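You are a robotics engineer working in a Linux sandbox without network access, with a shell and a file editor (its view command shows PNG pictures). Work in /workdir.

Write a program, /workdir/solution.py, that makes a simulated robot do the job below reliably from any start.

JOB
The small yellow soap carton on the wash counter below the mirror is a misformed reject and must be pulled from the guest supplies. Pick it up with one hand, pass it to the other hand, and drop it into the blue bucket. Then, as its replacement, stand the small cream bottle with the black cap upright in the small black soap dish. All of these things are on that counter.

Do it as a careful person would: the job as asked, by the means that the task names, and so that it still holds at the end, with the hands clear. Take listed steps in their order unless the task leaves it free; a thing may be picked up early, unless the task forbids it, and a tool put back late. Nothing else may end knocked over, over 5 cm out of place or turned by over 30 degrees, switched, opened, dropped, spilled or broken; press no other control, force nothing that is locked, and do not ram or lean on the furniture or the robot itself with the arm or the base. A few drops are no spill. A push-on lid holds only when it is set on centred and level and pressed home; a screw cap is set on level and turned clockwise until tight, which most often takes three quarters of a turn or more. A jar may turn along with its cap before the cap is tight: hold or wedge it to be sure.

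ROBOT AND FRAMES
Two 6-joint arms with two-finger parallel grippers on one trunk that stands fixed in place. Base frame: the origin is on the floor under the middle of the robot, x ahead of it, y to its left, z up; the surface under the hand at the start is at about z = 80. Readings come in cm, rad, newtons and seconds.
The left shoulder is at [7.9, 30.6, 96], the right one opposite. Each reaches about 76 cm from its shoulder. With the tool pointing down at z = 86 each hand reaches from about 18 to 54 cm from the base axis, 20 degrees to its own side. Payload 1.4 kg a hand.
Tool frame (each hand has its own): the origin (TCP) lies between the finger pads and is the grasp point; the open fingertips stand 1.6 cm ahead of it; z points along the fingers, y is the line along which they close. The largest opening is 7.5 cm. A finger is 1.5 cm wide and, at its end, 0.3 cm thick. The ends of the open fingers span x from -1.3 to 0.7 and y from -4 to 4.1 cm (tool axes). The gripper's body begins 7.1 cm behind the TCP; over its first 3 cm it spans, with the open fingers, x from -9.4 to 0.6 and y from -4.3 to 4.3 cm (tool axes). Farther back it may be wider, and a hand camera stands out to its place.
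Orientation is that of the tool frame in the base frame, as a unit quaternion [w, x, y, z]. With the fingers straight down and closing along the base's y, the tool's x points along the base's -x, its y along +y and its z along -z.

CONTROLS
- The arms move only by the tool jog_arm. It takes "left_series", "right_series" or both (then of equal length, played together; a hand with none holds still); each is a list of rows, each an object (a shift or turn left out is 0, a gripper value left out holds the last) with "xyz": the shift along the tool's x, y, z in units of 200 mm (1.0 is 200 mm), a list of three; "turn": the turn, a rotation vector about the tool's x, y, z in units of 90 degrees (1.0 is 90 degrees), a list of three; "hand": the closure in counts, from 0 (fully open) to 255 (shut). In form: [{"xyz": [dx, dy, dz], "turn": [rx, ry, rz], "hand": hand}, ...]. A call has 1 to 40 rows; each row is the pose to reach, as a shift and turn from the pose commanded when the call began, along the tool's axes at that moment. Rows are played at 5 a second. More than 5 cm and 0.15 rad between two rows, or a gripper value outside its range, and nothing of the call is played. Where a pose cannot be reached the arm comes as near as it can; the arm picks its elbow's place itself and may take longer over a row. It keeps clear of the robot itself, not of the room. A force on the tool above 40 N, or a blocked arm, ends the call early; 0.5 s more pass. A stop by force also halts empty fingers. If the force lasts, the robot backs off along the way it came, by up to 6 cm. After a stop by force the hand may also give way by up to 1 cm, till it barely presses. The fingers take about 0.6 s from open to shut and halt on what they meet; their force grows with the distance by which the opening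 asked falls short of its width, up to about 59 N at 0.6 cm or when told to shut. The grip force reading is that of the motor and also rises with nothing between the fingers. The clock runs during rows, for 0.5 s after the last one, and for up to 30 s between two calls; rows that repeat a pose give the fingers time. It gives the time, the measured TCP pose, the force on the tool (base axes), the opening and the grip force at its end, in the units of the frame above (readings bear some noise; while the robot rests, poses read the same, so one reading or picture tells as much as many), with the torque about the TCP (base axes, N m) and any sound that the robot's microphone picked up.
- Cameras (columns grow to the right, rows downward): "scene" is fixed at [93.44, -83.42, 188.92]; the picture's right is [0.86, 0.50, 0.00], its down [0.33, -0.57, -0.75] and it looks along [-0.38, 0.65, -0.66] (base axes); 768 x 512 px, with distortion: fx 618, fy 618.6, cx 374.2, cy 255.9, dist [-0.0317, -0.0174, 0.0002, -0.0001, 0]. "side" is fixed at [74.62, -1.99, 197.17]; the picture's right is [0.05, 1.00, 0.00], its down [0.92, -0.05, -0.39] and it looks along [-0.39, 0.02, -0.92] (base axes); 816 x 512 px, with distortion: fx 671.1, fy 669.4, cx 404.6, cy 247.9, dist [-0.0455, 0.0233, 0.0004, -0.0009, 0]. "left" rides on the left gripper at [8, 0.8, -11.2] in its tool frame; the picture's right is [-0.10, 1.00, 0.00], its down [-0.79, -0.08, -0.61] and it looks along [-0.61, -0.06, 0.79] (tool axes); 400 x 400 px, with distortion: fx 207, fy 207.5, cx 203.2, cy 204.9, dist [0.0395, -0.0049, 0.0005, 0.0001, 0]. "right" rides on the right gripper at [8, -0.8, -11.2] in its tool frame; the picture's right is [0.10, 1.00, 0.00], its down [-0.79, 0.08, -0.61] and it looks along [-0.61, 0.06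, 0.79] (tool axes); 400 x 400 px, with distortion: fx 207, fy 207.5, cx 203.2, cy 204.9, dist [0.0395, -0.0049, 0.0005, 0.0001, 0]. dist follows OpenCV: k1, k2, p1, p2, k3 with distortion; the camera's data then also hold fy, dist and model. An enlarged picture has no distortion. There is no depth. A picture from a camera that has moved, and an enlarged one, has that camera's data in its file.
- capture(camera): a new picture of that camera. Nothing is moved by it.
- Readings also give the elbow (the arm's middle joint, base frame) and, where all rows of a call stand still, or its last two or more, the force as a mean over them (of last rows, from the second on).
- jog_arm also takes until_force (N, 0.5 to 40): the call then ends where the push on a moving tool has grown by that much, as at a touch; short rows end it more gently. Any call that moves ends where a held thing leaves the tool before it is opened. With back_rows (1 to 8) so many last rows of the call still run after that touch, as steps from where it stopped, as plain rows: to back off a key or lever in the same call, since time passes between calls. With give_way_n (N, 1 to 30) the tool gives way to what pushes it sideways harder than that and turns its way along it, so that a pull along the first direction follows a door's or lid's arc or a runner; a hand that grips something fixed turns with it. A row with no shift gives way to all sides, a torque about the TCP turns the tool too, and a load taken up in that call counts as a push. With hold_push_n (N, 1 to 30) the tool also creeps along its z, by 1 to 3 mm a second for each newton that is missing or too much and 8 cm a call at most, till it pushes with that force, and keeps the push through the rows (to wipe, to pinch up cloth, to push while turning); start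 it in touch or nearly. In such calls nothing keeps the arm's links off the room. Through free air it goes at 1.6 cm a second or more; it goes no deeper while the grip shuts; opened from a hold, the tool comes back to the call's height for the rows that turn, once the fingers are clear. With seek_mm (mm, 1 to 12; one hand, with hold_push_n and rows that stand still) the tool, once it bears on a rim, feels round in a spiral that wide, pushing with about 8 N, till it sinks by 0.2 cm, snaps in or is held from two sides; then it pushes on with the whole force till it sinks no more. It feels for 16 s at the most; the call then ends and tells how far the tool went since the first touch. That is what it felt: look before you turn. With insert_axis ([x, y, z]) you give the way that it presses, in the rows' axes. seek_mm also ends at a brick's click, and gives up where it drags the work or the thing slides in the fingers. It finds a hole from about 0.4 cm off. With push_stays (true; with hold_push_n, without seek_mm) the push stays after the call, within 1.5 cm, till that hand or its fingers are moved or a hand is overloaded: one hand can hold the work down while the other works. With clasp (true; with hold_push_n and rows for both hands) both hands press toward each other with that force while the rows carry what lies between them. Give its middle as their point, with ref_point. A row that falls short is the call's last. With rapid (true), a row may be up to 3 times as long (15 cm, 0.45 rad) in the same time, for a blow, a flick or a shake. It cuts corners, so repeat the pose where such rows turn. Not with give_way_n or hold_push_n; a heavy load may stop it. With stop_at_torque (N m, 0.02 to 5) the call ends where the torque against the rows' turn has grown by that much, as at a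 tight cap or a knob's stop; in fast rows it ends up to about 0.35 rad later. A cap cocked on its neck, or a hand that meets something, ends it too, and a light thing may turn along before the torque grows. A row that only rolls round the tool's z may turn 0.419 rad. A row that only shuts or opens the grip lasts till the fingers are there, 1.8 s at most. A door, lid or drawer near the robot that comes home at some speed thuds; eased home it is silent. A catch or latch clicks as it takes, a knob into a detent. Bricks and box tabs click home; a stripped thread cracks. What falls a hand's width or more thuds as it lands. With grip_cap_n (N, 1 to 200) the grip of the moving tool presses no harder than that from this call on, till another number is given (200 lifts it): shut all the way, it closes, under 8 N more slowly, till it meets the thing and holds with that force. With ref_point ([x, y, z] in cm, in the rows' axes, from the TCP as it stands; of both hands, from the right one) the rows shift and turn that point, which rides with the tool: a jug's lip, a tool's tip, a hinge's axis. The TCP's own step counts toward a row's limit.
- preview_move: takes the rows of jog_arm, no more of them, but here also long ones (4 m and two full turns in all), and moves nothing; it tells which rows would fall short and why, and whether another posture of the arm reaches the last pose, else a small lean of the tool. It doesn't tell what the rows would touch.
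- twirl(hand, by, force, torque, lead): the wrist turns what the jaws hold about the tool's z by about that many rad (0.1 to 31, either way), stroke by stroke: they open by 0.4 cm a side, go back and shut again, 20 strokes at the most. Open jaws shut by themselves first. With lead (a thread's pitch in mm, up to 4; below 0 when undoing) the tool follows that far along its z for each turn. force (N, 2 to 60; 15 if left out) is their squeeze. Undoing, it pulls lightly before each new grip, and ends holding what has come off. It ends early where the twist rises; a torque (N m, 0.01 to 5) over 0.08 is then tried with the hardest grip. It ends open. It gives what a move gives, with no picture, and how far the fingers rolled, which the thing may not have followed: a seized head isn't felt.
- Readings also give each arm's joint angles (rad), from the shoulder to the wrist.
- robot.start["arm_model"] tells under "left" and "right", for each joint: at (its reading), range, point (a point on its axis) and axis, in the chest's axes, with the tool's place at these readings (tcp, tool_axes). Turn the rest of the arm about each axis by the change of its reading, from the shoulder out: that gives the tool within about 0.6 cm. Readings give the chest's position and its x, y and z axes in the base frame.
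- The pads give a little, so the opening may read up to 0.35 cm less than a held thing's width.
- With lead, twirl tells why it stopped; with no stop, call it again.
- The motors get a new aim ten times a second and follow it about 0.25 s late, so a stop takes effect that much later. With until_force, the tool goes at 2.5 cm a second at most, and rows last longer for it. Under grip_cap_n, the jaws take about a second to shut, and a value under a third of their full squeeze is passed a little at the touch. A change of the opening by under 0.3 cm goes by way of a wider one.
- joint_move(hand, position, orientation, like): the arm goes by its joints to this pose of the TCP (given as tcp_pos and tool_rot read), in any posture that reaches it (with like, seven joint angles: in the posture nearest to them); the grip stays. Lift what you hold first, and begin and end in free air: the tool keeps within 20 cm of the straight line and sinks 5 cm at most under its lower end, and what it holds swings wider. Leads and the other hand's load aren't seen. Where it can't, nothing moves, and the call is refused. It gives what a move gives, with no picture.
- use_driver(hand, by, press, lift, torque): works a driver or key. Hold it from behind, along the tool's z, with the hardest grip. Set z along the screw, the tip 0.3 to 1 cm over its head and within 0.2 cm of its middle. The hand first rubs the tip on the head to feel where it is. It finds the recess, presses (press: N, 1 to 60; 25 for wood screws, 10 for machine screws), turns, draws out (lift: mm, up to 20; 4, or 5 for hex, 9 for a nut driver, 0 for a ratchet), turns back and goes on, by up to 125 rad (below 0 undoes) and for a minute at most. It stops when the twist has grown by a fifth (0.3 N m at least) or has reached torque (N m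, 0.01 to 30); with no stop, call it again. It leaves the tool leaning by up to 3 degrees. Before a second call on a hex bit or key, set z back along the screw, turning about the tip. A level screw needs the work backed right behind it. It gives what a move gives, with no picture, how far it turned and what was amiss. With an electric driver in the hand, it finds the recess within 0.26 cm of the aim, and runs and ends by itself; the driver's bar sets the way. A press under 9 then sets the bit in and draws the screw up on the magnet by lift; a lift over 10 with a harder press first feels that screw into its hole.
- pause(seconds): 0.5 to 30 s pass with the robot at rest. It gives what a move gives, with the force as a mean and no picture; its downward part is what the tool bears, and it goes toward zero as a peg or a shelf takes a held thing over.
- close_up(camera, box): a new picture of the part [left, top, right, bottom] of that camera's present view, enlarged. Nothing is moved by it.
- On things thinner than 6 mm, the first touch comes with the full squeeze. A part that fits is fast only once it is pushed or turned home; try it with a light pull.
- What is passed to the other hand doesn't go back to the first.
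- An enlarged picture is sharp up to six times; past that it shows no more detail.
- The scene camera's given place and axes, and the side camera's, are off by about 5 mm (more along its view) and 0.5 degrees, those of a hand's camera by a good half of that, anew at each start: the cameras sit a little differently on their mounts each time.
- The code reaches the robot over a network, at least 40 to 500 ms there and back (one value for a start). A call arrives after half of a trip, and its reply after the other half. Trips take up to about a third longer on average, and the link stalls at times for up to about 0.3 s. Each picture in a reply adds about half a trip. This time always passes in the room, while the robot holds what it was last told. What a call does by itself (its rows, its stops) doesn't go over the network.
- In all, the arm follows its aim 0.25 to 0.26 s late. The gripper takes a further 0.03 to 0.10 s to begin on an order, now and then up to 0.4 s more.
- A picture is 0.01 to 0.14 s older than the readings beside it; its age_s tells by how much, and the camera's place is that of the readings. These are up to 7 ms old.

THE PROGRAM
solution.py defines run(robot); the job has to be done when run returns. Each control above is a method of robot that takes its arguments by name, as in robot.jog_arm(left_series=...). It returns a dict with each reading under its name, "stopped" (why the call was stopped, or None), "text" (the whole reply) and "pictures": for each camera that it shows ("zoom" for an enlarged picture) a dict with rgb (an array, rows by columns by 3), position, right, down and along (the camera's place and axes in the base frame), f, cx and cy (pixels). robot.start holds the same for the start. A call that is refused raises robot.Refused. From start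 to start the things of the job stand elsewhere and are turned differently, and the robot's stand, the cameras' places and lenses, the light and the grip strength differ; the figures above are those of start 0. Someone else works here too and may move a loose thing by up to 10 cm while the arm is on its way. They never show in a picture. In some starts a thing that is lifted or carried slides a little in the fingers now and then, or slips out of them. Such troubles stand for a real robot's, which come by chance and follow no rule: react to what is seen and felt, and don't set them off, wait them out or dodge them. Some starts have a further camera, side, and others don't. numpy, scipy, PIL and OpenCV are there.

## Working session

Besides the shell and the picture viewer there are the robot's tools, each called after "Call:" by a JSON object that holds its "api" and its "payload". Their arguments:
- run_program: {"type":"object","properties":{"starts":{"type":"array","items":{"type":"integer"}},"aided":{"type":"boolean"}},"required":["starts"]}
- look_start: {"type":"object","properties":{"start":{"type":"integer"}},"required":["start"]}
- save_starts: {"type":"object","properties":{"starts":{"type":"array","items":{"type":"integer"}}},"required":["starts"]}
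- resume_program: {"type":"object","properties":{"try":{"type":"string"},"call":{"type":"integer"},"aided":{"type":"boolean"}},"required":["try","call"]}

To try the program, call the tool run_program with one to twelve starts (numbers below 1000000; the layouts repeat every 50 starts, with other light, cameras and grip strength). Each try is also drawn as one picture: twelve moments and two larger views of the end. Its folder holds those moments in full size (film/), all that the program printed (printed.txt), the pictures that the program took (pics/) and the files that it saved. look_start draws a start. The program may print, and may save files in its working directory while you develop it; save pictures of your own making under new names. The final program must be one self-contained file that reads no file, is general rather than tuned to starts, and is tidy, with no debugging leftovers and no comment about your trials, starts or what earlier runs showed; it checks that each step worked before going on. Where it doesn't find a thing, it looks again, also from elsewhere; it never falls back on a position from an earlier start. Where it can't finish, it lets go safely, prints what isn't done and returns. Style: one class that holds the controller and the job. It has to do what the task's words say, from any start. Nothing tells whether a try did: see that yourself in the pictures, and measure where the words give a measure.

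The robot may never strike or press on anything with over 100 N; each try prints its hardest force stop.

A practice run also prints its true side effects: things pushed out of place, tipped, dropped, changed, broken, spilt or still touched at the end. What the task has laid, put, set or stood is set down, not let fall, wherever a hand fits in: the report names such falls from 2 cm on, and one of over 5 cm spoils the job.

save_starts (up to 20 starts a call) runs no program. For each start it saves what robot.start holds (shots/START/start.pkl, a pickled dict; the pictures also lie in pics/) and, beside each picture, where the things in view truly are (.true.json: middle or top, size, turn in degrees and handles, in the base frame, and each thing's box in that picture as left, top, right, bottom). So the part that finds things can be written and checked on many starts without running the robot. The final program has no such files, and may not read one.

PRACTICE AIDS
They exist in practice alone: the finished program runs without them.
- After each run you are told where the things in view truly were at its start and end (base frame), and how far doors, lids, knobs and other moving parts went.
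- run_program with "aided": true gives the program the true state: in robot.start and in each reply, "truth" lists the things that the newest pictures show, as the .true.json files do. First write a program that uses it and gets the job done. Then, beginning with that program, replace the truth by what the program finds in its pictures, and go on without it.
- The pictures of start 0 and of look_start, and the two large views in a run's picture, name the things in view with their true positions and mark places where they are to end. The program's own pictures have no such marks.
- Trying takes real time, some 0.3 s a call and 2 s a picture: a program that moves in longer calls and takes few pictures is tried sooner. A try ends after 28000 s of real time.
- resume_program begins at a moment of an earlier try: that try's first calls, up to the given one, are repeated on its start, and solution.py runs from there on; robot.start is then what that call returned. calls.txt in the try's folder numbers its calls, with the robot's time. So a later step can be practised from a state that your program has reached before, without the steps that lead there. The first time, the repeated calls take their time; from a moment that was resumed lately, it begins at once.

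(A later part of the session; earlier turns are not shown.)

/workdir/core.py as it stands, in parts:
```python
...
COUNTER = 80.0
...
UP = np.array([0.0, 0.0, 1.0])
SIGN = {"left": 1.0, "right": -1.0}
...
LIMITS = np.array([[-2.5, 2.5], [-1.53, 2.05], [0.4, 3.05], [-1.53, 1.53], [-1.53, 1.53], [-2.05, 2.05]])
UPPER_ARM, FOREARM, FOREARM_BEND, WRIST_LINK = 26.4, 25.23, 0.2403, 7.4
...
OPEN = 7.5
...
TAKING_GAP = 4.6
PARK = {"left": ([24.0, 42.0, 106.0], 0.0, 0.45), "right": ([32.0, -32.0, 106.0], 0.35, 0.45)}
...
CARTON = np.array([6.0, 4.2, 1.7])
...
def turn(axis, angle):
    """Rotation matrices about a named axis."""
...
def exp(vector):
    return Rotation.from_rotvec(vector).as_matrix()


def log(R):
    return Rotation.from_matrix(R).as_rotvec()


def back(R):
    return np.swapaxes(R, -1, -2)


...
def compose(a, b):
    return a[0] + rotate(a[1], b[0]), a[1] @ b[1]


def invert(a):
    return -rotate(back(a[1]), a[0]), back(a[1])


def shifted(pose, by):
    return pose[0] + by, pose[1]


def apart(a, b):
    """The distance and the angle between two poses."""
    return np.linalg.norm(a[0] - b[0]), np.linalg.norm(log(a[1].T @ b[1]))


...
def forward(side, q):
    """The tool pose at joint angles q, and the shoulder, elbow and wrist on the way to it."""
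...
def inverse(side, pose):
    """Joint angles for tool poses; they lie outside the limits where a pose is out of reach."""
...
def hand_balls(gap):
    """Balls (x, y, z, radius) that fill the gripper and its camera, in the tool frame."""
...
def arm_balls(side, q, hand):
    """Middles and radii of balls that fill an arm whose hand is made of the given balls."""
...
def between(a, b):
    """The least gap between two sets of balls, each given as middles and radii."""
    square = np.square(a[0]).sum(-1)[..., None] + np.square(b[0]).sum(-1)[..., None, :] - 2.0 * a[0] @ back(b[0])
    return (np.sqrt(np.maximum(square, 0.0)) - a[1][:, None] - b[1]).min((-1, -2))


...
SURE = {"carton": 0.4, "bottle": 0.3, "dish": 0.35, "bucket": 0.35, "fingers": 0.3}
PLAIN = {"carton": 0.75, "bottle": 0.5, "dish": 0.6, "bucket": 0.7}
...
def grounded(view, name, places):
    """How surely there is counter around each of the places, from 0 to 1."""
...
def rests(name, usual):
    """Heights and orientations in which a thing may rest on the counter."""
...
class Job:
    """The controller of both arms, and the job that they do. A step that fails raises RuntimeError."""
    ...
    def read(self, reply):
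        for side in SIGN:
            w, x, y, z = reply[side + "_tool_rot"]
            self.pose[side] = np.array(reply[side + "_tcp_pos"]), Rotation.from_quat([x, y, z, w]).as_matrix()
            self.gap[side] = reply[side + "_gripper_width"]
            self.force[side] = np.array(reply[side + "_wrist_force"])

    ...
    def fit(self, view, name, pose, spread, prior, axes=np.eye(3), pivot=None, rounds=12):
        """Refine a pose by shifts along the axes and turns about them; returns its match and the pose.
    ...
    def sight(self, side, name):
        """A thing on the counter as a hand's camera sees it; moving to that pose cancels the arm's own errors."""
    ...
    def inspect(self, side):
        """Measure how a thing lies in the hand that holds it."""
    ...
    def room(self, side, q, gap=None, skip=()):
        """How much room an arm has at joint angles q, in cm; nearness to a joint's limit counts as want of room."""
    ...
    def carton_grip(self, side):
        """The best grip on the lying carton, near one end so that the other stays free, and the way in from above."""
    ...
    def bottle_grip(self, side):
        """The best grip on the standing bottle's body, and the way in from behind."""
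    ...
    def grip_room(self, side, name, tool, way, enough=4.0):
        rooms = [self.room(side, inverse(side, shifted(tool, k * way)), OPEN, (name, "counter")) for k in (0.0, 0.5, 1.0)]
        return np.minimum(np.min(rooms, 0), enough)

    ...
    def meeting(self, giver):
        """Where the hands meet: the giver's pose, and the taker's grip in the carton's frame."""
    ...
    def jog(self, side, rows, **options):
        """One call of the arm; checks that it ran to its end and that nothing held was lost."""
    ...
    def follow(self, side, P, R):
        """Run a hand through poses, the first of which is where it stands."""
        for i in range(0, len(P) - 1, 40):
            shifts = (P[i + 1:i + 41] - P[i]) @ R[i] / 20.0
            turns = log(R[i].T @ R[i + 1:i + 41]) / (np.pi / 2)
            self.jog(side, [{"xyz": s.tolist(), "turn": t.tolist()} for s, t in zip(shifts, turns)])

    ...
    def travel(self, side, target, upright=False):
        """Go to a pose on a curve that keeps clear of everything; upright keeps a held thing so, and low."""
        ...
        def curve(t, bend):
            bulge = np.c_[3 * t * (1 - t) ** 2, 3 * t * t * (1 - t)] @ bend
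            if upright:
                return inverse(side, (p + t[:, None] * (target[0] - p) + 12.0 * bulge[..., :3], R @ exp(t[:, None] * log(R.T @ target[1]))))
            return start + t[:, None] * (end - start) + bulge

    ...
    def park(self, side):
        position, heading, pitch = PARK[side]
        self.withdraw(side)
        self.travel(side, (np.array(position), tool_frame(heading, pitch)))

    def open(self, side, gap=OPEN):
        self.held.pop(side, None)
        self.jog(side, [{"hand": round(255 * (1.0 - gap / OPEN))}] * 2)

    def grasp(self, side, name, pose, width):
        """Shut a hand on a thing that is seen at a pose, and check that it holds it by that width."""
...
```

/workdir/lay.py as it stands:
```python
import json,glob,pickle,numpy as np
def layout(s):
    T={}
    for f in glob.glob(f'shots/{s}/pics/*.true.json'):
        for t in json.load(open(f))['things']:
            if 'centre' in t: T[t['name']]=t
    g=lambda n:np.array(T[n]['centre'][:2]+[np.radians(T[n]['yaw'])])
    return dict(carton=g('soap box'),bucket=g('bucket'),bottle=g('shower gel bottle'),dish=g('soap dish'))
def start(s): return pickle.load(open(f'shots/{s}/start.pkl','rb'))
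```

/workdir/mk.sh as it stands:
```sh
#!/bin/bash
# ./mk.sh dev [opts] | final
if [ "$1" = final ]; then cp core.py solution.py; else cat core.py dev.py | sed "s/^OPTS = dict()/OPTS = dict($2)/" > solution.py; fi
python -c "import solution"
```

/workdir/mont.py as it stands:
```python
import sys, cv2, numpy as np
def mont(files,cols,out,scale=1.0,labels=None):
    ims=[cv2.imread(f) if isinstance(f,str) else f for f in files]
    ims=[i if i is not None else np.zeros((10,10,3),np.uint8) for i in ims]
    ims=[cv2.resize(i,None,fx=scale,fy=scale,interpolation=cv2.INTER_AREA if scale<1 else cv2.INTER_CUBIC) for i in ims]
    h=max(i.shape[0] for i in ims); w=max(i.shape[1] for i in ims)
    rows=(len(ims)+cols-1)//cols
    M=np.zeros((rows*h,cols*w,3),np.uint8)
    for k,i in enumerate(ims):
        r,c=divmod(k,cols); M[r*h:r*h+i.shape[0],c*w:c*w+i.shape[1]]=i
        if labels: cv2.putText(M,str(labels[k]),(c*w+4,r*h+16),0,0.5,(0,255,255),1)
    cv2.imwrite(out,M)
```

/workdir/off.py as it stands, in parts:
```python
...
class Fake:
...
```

View /workdir/v/m1.png

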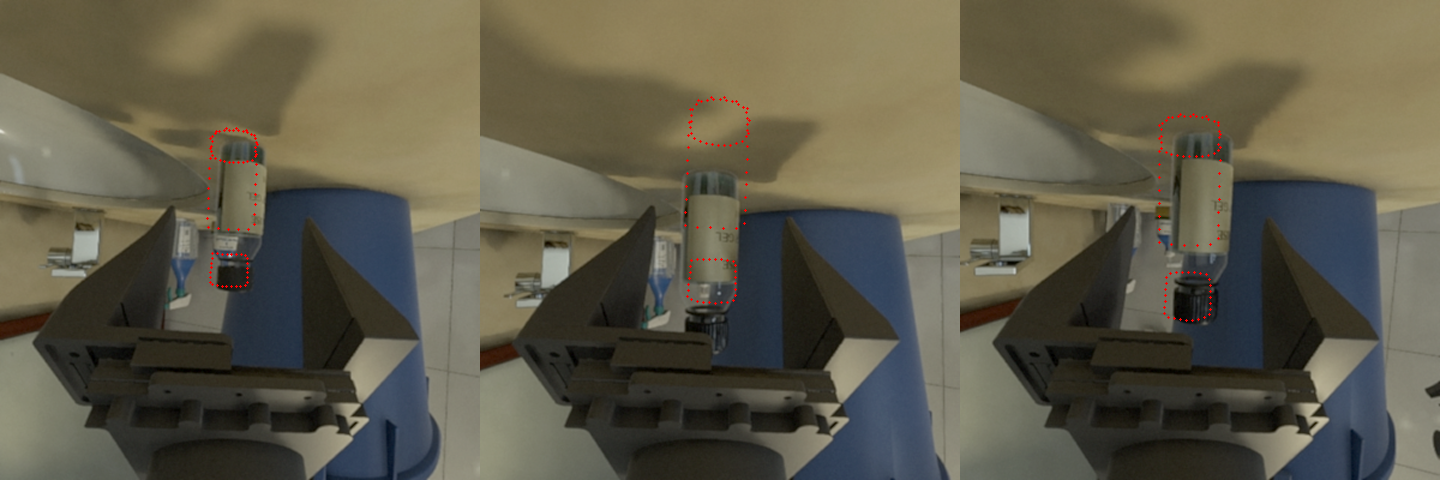

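```bash
cd /workdir && cat > ed.py <<'E'
class Ed:
    def __init__(s,f='core.py'): s.f=f; s.s=open(f).read()
    def rep(s,a,b):
        assert s.s.count(a)>=1,a
        s.s=s.s.replace(a,b)
    def span(s,a,b,new):
        i=s.s.index(a);k=s.s.index(b,i+1);s.s=s.s[:i]+new+s.s[k:]
    def save(s): open(s.f,'w').write(s.s)
E
python - <<'E'
from ed import Ed
e=Ed()
e.rep("[0.4, 3.05], [-1.53","[-9.0, 3.05], [-1.53")
e.span("    bend = np.arccos","def hand_balls",'''    cosine = (r * r + z * z - UPPER_ARM ** 2 - FOREARM ** 2) / (2 * UPPER_ARM * FOREARM)
    bend = np.arccos(np.clip(cosine, -1, 1))
    lift = np.arctan2(r, z) - np.arctan2(FOREARM * np.sin(bend), UPPER_ARM + FOREARM * np.cos(bend))
    elbow = bend + FOREARM_BEND - np.sqrt(2 * np.maximum(cosine - 1, 0.0))
    wrist = -np.arcsin(np.clip(M[..., 1, 2], -1, 1)), np.arctan2(M[..., 1, 0], M[..., 1, 1])
    return np.stack([yaw, lift, elbow, pitch - lift - elbow, *wrist], -1)


def slack(q):
    """How far an arm is from its joints' limits and from full stretch, as a length."""
    bend = q[..., 2] - FOREARM_BEND
    return np.minimum(30.0 * np.minimum(q - LIMITS[:, 0], LIMITS[:, 1] - q).min(-1) - 1.2, 13.0 * bend * np.abs(bend) - 0.6)


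''')
e.rep("np.atleast_1d(30.0 * (slack(q) - 0.04))","np.atleast_1d(slack(q))")
e.rep("room = 30.0 * (np.min([slack(q) for q in joints], 0) - 0.1)","room = np.min([slack(q) for q in joints], 0) - 2.5")
e.rep("OPEN = 7.5\n","PLAY = np.array([0.003, 0.009, 0.005, 0.007, 0.004, 0.006])   # by how much friction holds each joint back\nOPEN = 7.5\n")
e.rep("        self.way_out = {}  ","        self.drag = {side: np.zeros(6) for side in SIGN}    # by how much each joint's command leads it\n        self.way_out = {}  ")
e.rep("the straight way back from close work","the place to back off to from close work")
e.span("    def follow(","    def travel(",'''    def follow(self, side, Q):
        """Run an arm through joint angles, from where it stands, leading each joint by its friction."""
        lead = [self.drag[side]]
        for step in np.diff(Q, axis=0):
            lead.append(np.clip(lead[-1] + 4.0 * step, -PLAY, PLAY))
        self.drag[side] = lead[-1]
        Q = Q + lead
        (P, R), _ = forward(side, np.r_[Q, Q[-1:]])
        for i in range(0, len(P) - 1, 40):
            shifts = (P[i + 1:i + 41] - P[i]) @ R[i] / 20.0
            turns = log(R[i].T @ R[i + 1:i + 41]) / (np.pi / 2)
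            self.jog(side, [{"xyz": s.tolist(), "turn": t.tolist()} for s, t in zip(shifts, turns)])

    def move(self, side, target):
        """Move slowly in a straight line."""
        p, R = self.pose[side]
        way, angle = apart((p, R), target)
        t = eased(4 + int(max(way / 0.9, angle / 0.05)))[:, None]
        Q = inverse(side, (p + t * (target[0] - p), R @ exp(t * log(R.T @ target[1]))))
        Q[:, 2] = np.maximum(Q[:, 2], min(Q[0, 2], FOREARM_BEND + 0.15))
        self.follow(side, Q)

    def settle(self, side, target):
        """Move in a straight line, then make up for what the joints' friction has left."""
        for _ in range(3):
            way, angle = apart(self.pose[side], target)
            if way < 0.25 and angle < 0.03:
                break
            self.move(side, target)

''')
e.span("        for count in range(3, 200):","    def park(",'''        for count in range(4, 300):
            Q = curve(eased(count), bends[order[0]])
            (P, Rs), _ = forward(side, Q)
            pace = max(np.linalg.norm(np.diff(P, axis=0), axis=1).max() / 3.0, np.linalg.norm(log(back(Rs[:-1]) @ Rs[1:]), axis=1).max() / 0.11)
            if pace < (0.7 if side in self.held else 1.0):
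                break
        self.follow(side, Q)
        if apart(self.pose[side], target)[0] > 0.6:
            self.move(side, target)

    def close_in(self, side, goal, way, stages):
        """Approach a pose along a way, asking anew at each stage where the pose is; returns the pose."""
        target = goal()
        self.way_out[side] = target[0] + way
        for stage in stages:
            for _ in range(3):
                self.settle(side, shifted(target, stage * way))
                old, target = target, goal()
                shift, angle = apart(old, target)
                if shift > 1.8 or angle > 0.25:
                    raise RuntimeError("the thing has moved")
                shift, angle = apart(self.pose[side], shifted(target, stage * way))
                if shift < 0.45 and angle < 0.08:
                    break
        if shift > 0.8:
            raise RuntimeError(f"the {side} hand did not get to its place")
        return target

    def withdraw(self, side):
        if side in self.way_out:
            self.move(side, (self.way_out.pop(side), self.pose[side][1]))

''')
e.rep('''def tool_frame(''','''def eased(count):
    """Steps from 0 to 1 that begin and end gently."""
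    t = np.linspace(0.0, 1.0, count)
    return t * t * (3 - 2 * t)


def tool_frame(''')
e.rep('self.way_out[side] = (6.5 if name == "carton" else 3.5) * UP','self.way_out[side] = self.pose[side][0] + (6.0 if name == "carton" else 3.5) * UP')
e.rep('self.way_out["right"] = -7.0 * self.pose["right"][1][:, 2]','self.way_out["right"] = self.pose["right"][0] - 6.0 * self.pose["right"][1][:, 2]')
e.rep('self.way_out[side] = back_off[i]','self.way_out[side] = self.pose[side][0] + back_off[i]')
e.rep('''        self.close_in(side, lambda: compose(self.sight(side, name), grip), way, (0.45, 0.0))
''','''        tool = self.close_in(side, lambda: compose(self.sight(side, name), grip), way, (0.45, 0.0))
''')
e.rep("self.grasp(side, name, compose(self.pose[side], invert(grip)), width)","self.grasp(side, name, compose(tool, invert(grip)), width)")
e.rep('''        self.close_in("left", goal, way, (0.5, 0.0))
        self.grasp("left", "carton", compose(self.pose["left"], invert(take)), CARTON[2])''','''        tool = self.close_in("left", goal, way, (0.5, 0.0))
        self.grasp("left", "carton", compose(tool, invert(take)), CARTON[2])''')
e.span('        axis = tools[1][i][:, 1]','        self.open(side)\n        self.way_out','''
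        def goal():
            self.inspect(side)
            return compose(compose(self.sight(side, "dish"), (seat, turn("z", spin[i]))), invert(self.held[side][1]))

        tool = self.close_in(side, goal, 3.0 * UP, (0.45,))
        self.move(side, shifted(tool, -0.5 * UP))
        self.things["bottle"] = self.things["dish"][0] + seat, np.eye(3)
''')
e.span("        fits = [self.fit(view, name, compose(tool, grip)","    def calibrate",'''        score, seen, _ = self.fit(view, name, compose(tool, grip), [0.25, 0.15, 0.25, 0.03, 0.04, 0.03],
                                  [0.3, 0.2, 0.3, 0.03, 0.05, 0.03], tool[1])
        if score < PLAIN[name] + 0.1:
            slid = self.fit(view, name, compose(tool, grip), [0.9, 0.15, 0.9, 0.03, 0.2, 0.03], [1.2, 0.2, 1.2, 0.03, 0.3, 0.03], tool[1])
            if slid[0] > score + 0.08:
                score, seen, _ = slid
        if score > SURE[name]:
            self.held[side] = name, compose(invert(tool), seen)

''')
e.rep('''        return score * grounded(view, name, seen[0][None])[0], seen, level
''','''        return score, seen, level
''')
e.rep('''                if found[0] > best[0] + 0.03:
''','''                if found[0] * grounded(view, name, found[1][0][None])[0] > best[0] + 0.03:
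''')
e.rep("merit = 3.0 * np.minimum(room, 1.2) + 2.0 * cover","merit = 3.0 * np.minimum(room, 1.0) + 3.0 * cover")
e.rep("- 0.08 * (x[:, 2] - COUNTER)","- 0.08 * np.abs(x[:, 2] - COUNTER - 9.0)")
e.rep('''        self.held.pop(side, None)
        self.jog(side, [{"hand": round(255 * (1.0 - gap / OPEN))}] * 2)''','''        self.held.pop(side, None)
        if abs(self.gap[side] - gap) > 0.2:
            self.jog(side, [{"hand": round(255 * (1.0 - gap / OPEN))}] * 2)''')
e.save()
E
cat > t_plan.py <<'E'
from off import *
for s in range(20):
    L=layout(s);j=Job(Fake(start(s)));t=time.time()
    for n in L: j.things[n]=(np.r_[L[n][:2],rests(n,True)[0][0]],turn('z',L[n][2]*(n=='carton')))
    for side in SIGN: j.pose[side]=(np.array(PARK[side][0]),tool_frame(*PARK[side][1:]))
    hp=lambda R:np.degrees([np.arctan2(R[1,2],R[0,2]),np.arccos(-R[2,2])]).round()
    T,W,m=j.carton_grip('right');i=m.argmax();tool=T[0][i],T[1][i];g=compose(invert(tool),j.things['carton'])
    line=f'{s:2d} carton {hp(tool[1])} w{abs(g[1][1])@CARTON:.1f} room {j.grip_room("right","carton",tool,W[i])[()]:.1f}'
    T,W,m=j.carton_grip('left');line+=f' (left {m.max():.1f})'
    j.held['right']='carton',g;j.gap['right']=abs(g[1][1])@CARTON;del j.things['carton'];j.gap['left']=TAKING_GAP
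    give,take=j.meeting('right');tk=compose(compose(give,g),take)
    q=inverse('left',tk);j.pose['right']=give
    line+=f' | meet {give[0].round()} R {j.room("right",inverse("right",give),skip=SIGN):.1f} L {j.room("left",q,skip=SIGN):.1f} elbow {q[2]:.2f} take {take[0][:2]} z{take[1][:2,2]} u{g[1][2,:2].round(1)}'
    j.held={};j.pose['right']=(np.array(PARK['right'][0]),tool_frame(*PARK['right'][1:]))
    T,W,m=j.bottle_grip('right');i=m.argmax();tool=T[0][i],T[1][i]
    line+=f' | bottle {hp(tool[1])} room {j.grip_room("right","bottle",tool,W[i])[()]:.1f} elbow {inverse("right",tool)[2]:.2f} {time.time()-t:.1f}s'
    print(line)
E
python t_plan.py
```

```text
 0 carton [108.  20.] w4.2 room 2.1 (left 1.4) | meet [ 53. -23.  96.] R 8.7 L 5.8 elbow 1.20 take [2.1 0.6] z[-0.97 -0.26] u[-0.3  0. ] | bottle [-15.  43.] room 4.0 elbow 1.67 1.9s
 1 carton [33. 50.] w6.0 room 2.5 (left -4.9) | meet [ 52. -19.  91.] R 4.7 L 4.5 elbow 1.59 take [0.  0.6] z[ 0.87 -0.5 ] u[-0.   0.8] | bottle [15. 43.] room 4.0 elbow 0.97 0.9s
 2 carton [ 6. 50.] w4.2 room 2.1 (left 1.7) | meet [ 53. -22.  90.] R 7.5 L 4.9 elbow 1.36 take [-0.7 -0.6] z[0.5  0.87] u[-0.8  0. ] | bottle [70. 45.] room 4.0 elbow 0.92 1.4s
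 3 carton [91. 35.] w4.2 room 3.6 (left 1.6) | meet [ 53. -21.  89.] R 5.5 L 6.5 elbow 1.35 take [0.7 0.6] z[-0.71 -0.71] u[ 0.6 -0. ] | bottle [60. 55.] room 3.8 elbow 0.88 1.0s
 4 carton [37. 35.] w4.2 room 4.0 (left 3.2) | meet [ 53. -19.  90.] R 5.2 L 5.6 elbow 1.61 take [-1.4 -0.6] z[0.26 0.97] u[-0.6  0. ] | bottle [ 0. 43.] room 4.0 elbow 1.26 1.8s
 5 carton [51. 50.] w4.2 room 1.9 (left -0.5) | meet [ 53. -13.  93.] R 9.5 L 4.5 elbow 1.57 take [1.4 0. ] z[-0. -1.] u[0.8 0. ] | bottle [75. 43.] room 4.0 elbow 1.36 1.8s
 6 carton [40. 40.] w4.2 room 4.0 (left -1.7) | meet [ 53. -23.  90.] R 4.6 L 5.9 elbow 1.35 take [0.7 0.6] z[-0.5  -0.87] u[ 0.6 -0. ] | bottle [70. 55.] room 4.0 elbow 0.87 1.2s
 7 carton [74. 35.] w4.2 room 4.0 (left 1.3) | meet [ 53. -20.  91.] R 5.0 L 5.0 elbow 1.55 take [-0.7 -0.6] z[0.71 0.71] u[-0.6  0. ] | bottle [-10.  43.] room 4.0 elbow 1.08 1.5s
 8 carton [27. 35.] w4.2 room 4.0 (left 3.1) | meet [ 54. -18.  89.] R 5.1 L 6.0 elbow 1.57 take [-0.7 -0.6] z[0.71 0.71] u[-0.6  0. ] | bottle [25. 45.] room 4.0 elbow 0.89 1.4s
 9 carton [92. 30.] w4.2 room 4.0 (left 0.6) | meet [ 53. -21.  89.] R 4.8 L 5.2 elbow 1.29 take [0.7 0.6] z[-0.87 -0.5 ] u[ 0.5 -0. ] | bottle [20. 60.] room 3.6 elbow 0.82 0.9s
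10 carton [92. 35.] w4.2 room 4.0 (left -3.6) | meet [ 54. -23.  89.] R 4.9 L 5.7 elbow 1.32 take [-0.7 -0.6] z[0.71 0.71] u[-0.6 -0. ] | bottle [50. 57.] room 3.7 elbow 0.82 1.4s
11 carton [-21.  20.] w4.2 room 4.0 (left 3.9) | meet [ 52. -23.  91.] R 6.9 L 7.0 elbow 1.19 take [2.1 0.6] z[-0.97 -0.26] u[-0.3 -0. ] | bottle [60. 48.] room 3.3 elbow 0.85 1.1s
12 carton [-48.  35.] w4.2 room 4.0 (left 2.4) | meet [ 53.  -1. 116.] R 7.3 L 4.5 elbow 1.14 take [-0.7 -0.6] z[0.71 0.71] u[-0.6 -0. ] | bottle [75. 43.] room 4.0 elbow 1.21 1.6s
13 carton [12. 45.] w4.2 room 4.0 (left 3.7) | meet [ 53. -25.  97.] R 10.3 L 5.5 elbow 1.25 take [-1.4 -0.6] z[0. 1.] u[-0.7  0. ] | bottle [-5. 43.] room 4.0 elbow 1.78 1.0s
14 carton [84. 35.] w4.2 room 4.0 (left 2.9) | meet [ 49. -21.  93.] R 7.7 L 7.1 elbow 1.66 take [-0.7 -0.6] z[0.71 0.71] u[-0.6  0. ] | bottle [-10.  43.] room 4.0 elbow 1.42 1.6s
15 carton [ 4. 35.] w4.2 room 4.0 (left 0.1) | meet [ 53. -23.  89.] R 6.3 L 5.7 elbow 1.27 take [0.7 0.6] z[-0.5  -0.87] u[ 0.6 -0. ] | bottle [45. 63.] room 1.9 elbow 1.24 1.3s
16 carton [ 0. 45.] w4.2 room 4.0 (left 4.0) | meet [ 54. -15.  90.] R 6.4 L 5.1 elbow 1.70 take [0.7 0.6] z[-0.5  -0.87] u[0.7 0. ] | bottle [ 5. 43.] room 4.0 elbow 0.96 1.3s
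17 carton [60. 45.] w4.2 room 3.7 (left -1.8) | meet [ 52. -12.  89.] R 5.3 L 6.5 elbow 1.88 take [1.4 0. ] z[-0. -1.] u[0.7 0. ] | bottle [-15.  43.] room 4.0 elbow 0.96 1.7s
18 carton [25. 50.] w6.0 room 1.9 (left 0.6) | meet [ 50. -18.  90.] R 6.9 L 5.9 elbow 1.60 take [0. 0.] z[-0.71  0.71] u[-0.  -0.8] | bottle [65. 45.] room 3.9 elbow 0.87 1.5s
19 carton [35. 40.] w6.0 room 2.0 (left 0.9) | meet [ 53. -16.  89.] R 4.8 L 6.5 elbow 1.23 take [0. 0.] z[-0.5   0.87] u[ 0.  -0.6] | bottle [40. 55.] room 3.5 elbow 0.80 1.1s
```

```bash
cd /workdir && python - <<'E'
from ed import Ed
e=Ed()
e.rep('''        room = between((P[:, None] + taking[:, :3] @ back(R), taking[:, 3]), (p + giving[:, :3] @ Q.T, giving[:, 3]))
''','''        room = between((P[:, None] + taking[:, :3] @ back(R), taking[:, 3] - 0.06 * np.minimum(taking[:, 2], 0.0)),
                       (p + giving[:, :3] @ Q.T, giving[:, 3] - 0.06 * np.minimum(giving[:, 2], 0.0)))
''')
e.rep('''            room[good] = np.min(rooms + [room[good] + 20.0], 0)
''','''            limbs = [arm_balls(side, q[good], hand_balls(0.0)[-12:]) for (side, _), q in zip(arms[:2], joints)]
            room[good] = np.min(rooms + [between(*limbs), room[good] + 20.0], 0)
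''')
e.rep("- 0.15 * np.abs(x[:, 0] - 54.0)","- 0.15 * np.abs(x[:, 0] - 54.0) - 0.06 * np.abs(x[:, 1] + 10.0)")
e.save()
E
python t_plan.py | cut -d'|' -f2; ./mk.sh dev
cat > tr.sh <<'E'
#!/bin/bash
# ./tr.sh RUN_START [from] [to]: compact trace
grep -v -E "detect #[0-9]+ (scene|side)|^ *[0-9.]+ (find|inspect|close_in)|  gap" runs/$1*/trace.txt | awk -v a=${2:-0} -v b=${3:-9999} '$1>=a && $1<=b' | sed -E "s/array\(//g; s/\), 'z',/ z/; s/ +/ /g; s/\[ /[/g" | cut -c1-135
E
chmod +x tr.sh
```

```text
 meet [ 47. -21.  98.] R 10.2 L 5.7 elbow 1.30 take [-1.4 -0.6] z[0.97 0.26] u[-0.3  0. ] 
 meet [ 53. -18.  92.] R 4.4 L 4.4 elbow 1.64 take [0.  0.6] z[ 0.87 -0.5 ] u[-0.   0.8] 
 meet [ 52. -11.  89.] R 6.2 L 6.8 elbow 1.89 take [-1.4 -0.6] z[0. 1.] u[-0.8  0. ] 
 meet [ 53. -14.  89.] R 4.9 L 5.2 elbow 1.75 take [0.7 0.6] z[-0.71 -0.71] u[ 0.6 -0. ] 
 meet [ 48. -13.  89.] R 5.4 L 5.3 elbow 2.00 take [-0.7 -0.6] z[0.71 0.71] u[-0.6  0. ] 
 meet [ 53. -12.  95.] R 7.7 L 4.6 elbow 1.83 take [1.4 0. ] z[-0. -1.] u[0.8 0. ] 
 meet [ 54. -15.  92.] R 4.7 L 5.3 elbow 1.76 take [0.7 0.6] z[-0.5  -0.87] u[ 0.6 -0. ] 
 meet [ 53. -18.  90.] R 5.5 L 5.3 elbow 1.64 take [-1.4 -0.6] z[0.26 0.97] u[-0.6  0. ] 
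 meet [ 53. -11.  89.] R 5.2 L 6.7 elbow 1.91 take [-1.4 -0.6] z[0.26 0.97] u[-0.6  0. ] 
 meet [ 54. -14.  90.] R 7.4 L 5.2 elbow 1.65 take [0.7 0.6] z[-0.87 -0.5 ] u[ 0.5 -0. ] 
 meet [ 54. -21.  90.] R 9.6 L 6.9 elbow 1.53 take [-1.4 -0.6] z[0.26 0.97] u[-0.6 -0. ] 
 meet [ 47. -20.  91.] R 8.2 L 6.0 elbow 1.77 take [-1.4 -0.6] z[0.87 0.5 ] u[-0.3 -0. ] 
 meet [ 54.  -4. 115.] R 6.0 L 4.7 elbow 1.11 take [-0.7 -0.6] z[0.71 0.71] u[-0.6 -0. ] 
 meet [ 53. -22.  98.] R 10.4 L 5.3 elbow 1.44 take [-1.4  0. ] z[0. 1.] u[-0.7  0. ] 
 meet [ 48. -17.  89.] R 5.2 L 5.5 elbow 1.88 take [-1.4 -0.6] z[0.26 0.97] u[-0.6  0. ] 
 meet [ 53. -19.  89.] R 7.0 L 6.2 elbow 1.59 take [1.4 0. ] z[-0.26 -0.97] u[ 0.6 -0. ] 
 meet [ 54. -13.  90.] R 5.5 L 6.4 elbow 1.83 take [0.7 0.6] z[-0.5  -0.87] u[0.7 0. ] 
 meet [ 52. -12.  89.] R 4.7 L 5.9 elbow 1.81 take [0.7 0.6] z[-0.5  -0.87] u[0.7 0. ] 
 meet [ 50. -16.  89.] R 5.8 L 4.6 elbow 1.70 take [0. 0.] z[-0.71  0.71] u[-0.  -0.8] 
 meet [ 54. -11.  89.] R 6.1 L 5.9 elbow 1.63 take [0. 0.] z[-0.5   0.87] u[ 0.  -0.6] 
```

Call:
{"api": "run_program", "payload": {"starts": [0,1,3,12], "aided": true}}

```text
start 0: the program ran to its end; ended at 176 s after 108 calls; force stops 0; side effects: none; picture: runs/008_start0/film.png
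truly, at the start (base frame, cm): soap box middle [46.9, -5.3, 80.8], turned -72.0 degrees; bucket middle [49.9, 17.9, 93.2], turned -179.0 degrees; shower gel bottle middle [53.0, -12.6, 84.5], turned -174.0 degrees; soap dish top [47.6, -28.8, 80.5], turned 114.0 degrees; soap dish middle [47.6, -28.8, 80.8], turned 114.0 degrees; bucket handle middle [49.6, 31.2, 103.8], turned to 93.0 degrees (shut 93.0, open -93.0); bottle cap middle [53.0, -12.6, 88.6], turned -174.0 degrees; towel ring middle [31.0, -45.0, 67.0], turned to 0.0 degrees (shut 0.0, open 100.0); squeegee middle [70.3, 51.8, 81.2], turned 90.0 degrees; top drawer middle [58.2, 45.2, 58.0], slid to 0.0 (shut 0.0, open 38.0); cleaning cloth middle [78.6, -39.5, 81.8], its own corners [[77.1, -31.4, 80.7], [78.5, -43.7, 81.4], [78.6, -38.8, 83.1], [78.0, -34.6, 80.9]], 35% lying open; round tray middle [79.2, -39.5, 81.5], turned -90.0 degrees; sponge middle [79.0, 44.0, 81.6]
truly, at the end (base frame, cm): soap box middle [53.9, 12.5, 82.5], turned 116.0 degrees; bucket middle [49.9, 17.9, 93.2], turned -179.0 degrees; shower gel bottle middle [48.7, -28.9, 85.0], turned -177.0 degrees; soap dish top [47.6, -28.8, 80.5], turned 114.0 degrees; bottle cap middle [48.7, -28.9, 89.1], turned -177.0 degrees; bucket handle middle [49.6, 31.1, 103.8], turned to 93.0 degrees (shut 93.0, open -93.0); soap dish middle [47.6, -28.8, 80.8], turned 114.0 degrees; towel ring middle [31.0, -45.0, 67.0], turned to 0.0 degrees (shut 0.0, open 100.0)
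truly, parts that move: bucket handle turns from 93 (shut) to -93 (open) degrees: 93 at the start, 93 to 93 on the way, 93 at the end; towel ring turns from 0 (shut) to 100 (open) degrees: 0 at the start, 0 to 0 on the way, 0 at the end; top drawer slides from 0 (shut) to 380 (open) mm: 0 at the start, 0 to 0 on the way, 0 at the end; right cupboard door turns from 0 (shut) to 100 (open) degrees: 0 at the start, 0 to 0 on the way, 0 at the end
Setback: the bottle slipped out of the right hand
END 175.7 passed True discarded True placed True pics 57

start 1: the program ran to its end; ended at 37 s after 24 calls; force stops 0; side effects: none; picture: runs/008_start1/film.png
truly, at the start (base frame, cm): soap box middle [54.5, -4.5, 80.8], turned -57.0 degrees; bucket middle [52.3, 17.4, 93.2], turned 175.0 degrees; shower gel bottle middle [65.1, -9.9, 84.5], turned -145.0 degrees; soap dish top [47.2, -33.3, 80.5], turned -132.0 degrees; soap dish middle [47.2, -33.3, 80.8], turned -132.0 degrees; bucket handle middle [53.5, 30.6, 103.8], turned to 93.0 degrees (shut 93.0, open -93.0); towel ring middle [36.0, -50.0, 67.0], turned to 0.0 degrees (shut 0.0, open 100.0); bottle cap middle [65.1, -9.9, 88.6], turned -145.0 degrees; squeegee middle [75.3, 46.8, 81.2], turned 90.0 degrees; top drawer middle [63.2, 40.2, 58.0], slid to 0.0 (shut 0.0, open 38.0)
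truly, at the end (base frame, cm): soap box middle [54.3, -4.5, 80.8], turned -54.0 degrees; bucket middle [52.3, 17.4, 93.2], turned 175.0 degrees; shower gel bottle middle [65.1, -9.9, 84.5], turned -145.0 degrees; soap dish top [47.2, -33.3, 80.5], turned -132.0 degrees; bottle cap middle [65.1, -9.9, 88.6], turned -145.0 degrees; soap dish middle [47.2, -33.3, 80.8], turned -132.0 degrees; bucket handle middle [53.5, 30.6, 103.8], turned to 93.0 degrees (shut 93.0, open -93.0)
truly, parts that move: bucket handle turns from 93 (shut) to -93 (open) degrees: 93 at the start, 93 to 93 on the way, 93 at the end; towel ring turns from 0 (shut) to 100 (open) degrees: 0 at the start, 0 to 0 on the way, 0 at the end; top drawer slides from 0 (shut) to 380 (open) mm: 0 at the start, 0 to 0 on the way, 0 at the end
Setback: the right arm was stopped: stopped in row 10 (right hand): the held thing left the tool; the commanded pose is now the measured one
ING_GAP if OTHER[side] in self.held else OPEN)
    ~~~~~~~~~^^^^^^^^^^^^^^^^^^^^^^^^^^^^^^^^^^^^^^^^^^^^^^^^^^^^^^^^
  File "solution.py", line 1002, in f
    try: r = getattr(Job, name)(s, *a, **k)
             ~~~~~~~~~~~~~~~~~~^^^^^^^^^^^^
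  File "solution.py", line 768, in open
    self.jog(side, [{"hand": round(255 * (1.0 - gap / OPEN))}] * 2)
    ~~~~~~~~^^^^^^^^^^^^^^^^^^^^^^^^^^^^^^^^^^^^^^^^^^^^^^^^^^^^^^^
  File "solution.py", line 666, in jog
    raise RuntimeError(f"the {self.held.pop(hand)[0]} slipped out of the {hand} hand")
RuntimeError: the carton slipped out of the right hand

END 36.7 passed False discarded False placed False pics 14

start 3: the program ran to its end; ended at 163 s after 94 calls; force stops 0; side effects: none; picture: runs/008_start3/film.png
truly, at the start (base frame, cm): soap box middle [54.3, -8.9, 80.8], turned 91.0 degrees; bucket middle [60.6, 20.2, 93.2], turned 84.0 degrees; shower gel bottle middle [64.1, -0.6, 84.5], turned -107.0 degrees; soap dish top [57.2, -34.2, 80.5], turned -59.0 degrees; soap dish middle [57.2, -34.2, 80.8], turned -59.0 degrees; towel ring middle [36.0, -45.0, 67.0], turned to 0.0 degrees (shut 0.0, open 100.0); bottle cap middle [64.1, -0.6, 88.6], turned -107.0 degrees
truly, at the end (base frame, cm): soap box middle [54.3, 21.5, 81.2], turned -169.0 degrees; bucket middle [60.6, 20.2, 93.2], turned 84.0 degrees; shower gel bottle middle [58.0, -33.8, 85.0], turned -107.0 degrees; soap dish top [57.2, -34.2, 80.5], turned -59.0 degrees; bottle cap middle [58.0, -33.8, 89.1], turned -107.0 degrees; soap dish middle [57.2, -34.2, 80.8], turned -59.0 degrees; towel ring middle [36.0, -45.0, 67.0], turned to 0.0 degrees (shut 0.0, open 100.0)
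truly, parts that move: towel ring turns from 0 (shut) to 100 (open) degrees: 0 at the start, 0 to 0 on the way, 0 at the end; bucket handle turns from 93 (shut) to -93 (open) degrees: 93 at the start, 93 to 93 on the way, 93 at the end; right cupboard door turns from 0 (shut) to 100 (open) degrees: 0 at the start, 0 to 0 on the way, 0 at the end; basin stopper slides from 0 (shut) to 13 (open) mm: 13 at the start, 13 to 13 on the way, 13 at the end
END 163.3 passed True discarded True placed True pics 47

start 12: the program ran to its end; ended at 308 s after 155 calls; force stops 0; side effects: gel tipped; picture: runs/008_start12/film.png
truly, at the start (base frame, cm): soap box middle [38.7, -24.7, 80.8], turned 132.0 degrees; bucket middle [48.4, 11.6, 93.2], turned -98.0 degrees; shower gel bottle middle [56.2, -11.9, 84.5], turned -72.0 degrees; soap dish top [45.4, -38.4, 80.5], turned 70.0 degrees; soap dish middle [45.4, -38.4, 80.8], turned 70.0 degrees; bucket handle middle [35.3, 13.4, 103.8], turned to 93.0 degrees (shut 93.0, open -93.0); bottle cap middle [56.2, -11.9, 88.6], turned -72.0 degrees; towel ring middle [31.0, -50.0, 67.0], turned to 0.0 degrees (shut 0.0, open 100.0); squeegee middle [70.3, 46.8, 81.2], turned 90.0 degrees; cleaning cloth middle [78.6, -44.5, 81.8], its own corners [[77.1, -36.4, 80.7], [78.5, -48.7, 81.4], [78.6, -43.8, 83.1], [78.0, -39.6, 80.9]], 35% lying open; top drawer middle [58.2, 40.2, 58.0], slid to 0.0 (shut 0.0, open 38.0); round tray middle [79.2, -44.5, 81.5], turned -90.0 degrees
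truly, at the end (base frame, cm): soap box middle [53.1, 15.4, 81.2], turned -167.0 degrees; bucket middle [48.4, 11.6, 93.2], turned -98.0 degrees; shower gel bottle middle [42.3, -43.2, 82.9], turned -11.0 degrees; soap dish top [45.4, -38.4, 80.5], turned 70.0 degrees; soap dish middle [45.4, -38.4, 80.8], turned 70.0 degrees; bottle cap middle [40.3, -46.5, 81.4], turned -11.0 degrees; bucket handle middle [35.3, 13.4, 103.8], turned to 93.0 degrees (shut 93.0, open -93.0); towel ring middle [31.0, -50.0, 67.0], turned to 0.0 degrees (shut 0.0, open 100.0)
truly, parts that move: bucket handle turns from 93 (shut) to -93 (open) degrees: 93 at the start, 93 to 93 on the way, 93 at the end; towel ring turns from 0 (shut) to 100 (open) degrees: 0 at the start, 0 to 0 on the way, 0 at the end; top drawer slides from 0 (shut) to 380 (open) mm: 0 at the start, 0 to 0 on the way, 0 at the end; right cupboard door turns from 0 (shut) to 100 (open) degrees: 0 at the start, 0 to 0 on the way, 0 at the end; basin stopper slides from 0 (shut) to 13 (open) mm: 13 at the start, 13 to 13 on the way, 13 at the end
Setback: the right hand does not see the bottle where it was
Setback: the thing has moved
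Setback: the thing has moved
Setback: the right hand does not see the bottle where it was
Setback: the right hand does not see the bottle where it was
Setback: the thing has moved
END 308.4 passed True discarded True placed False pics 89
```

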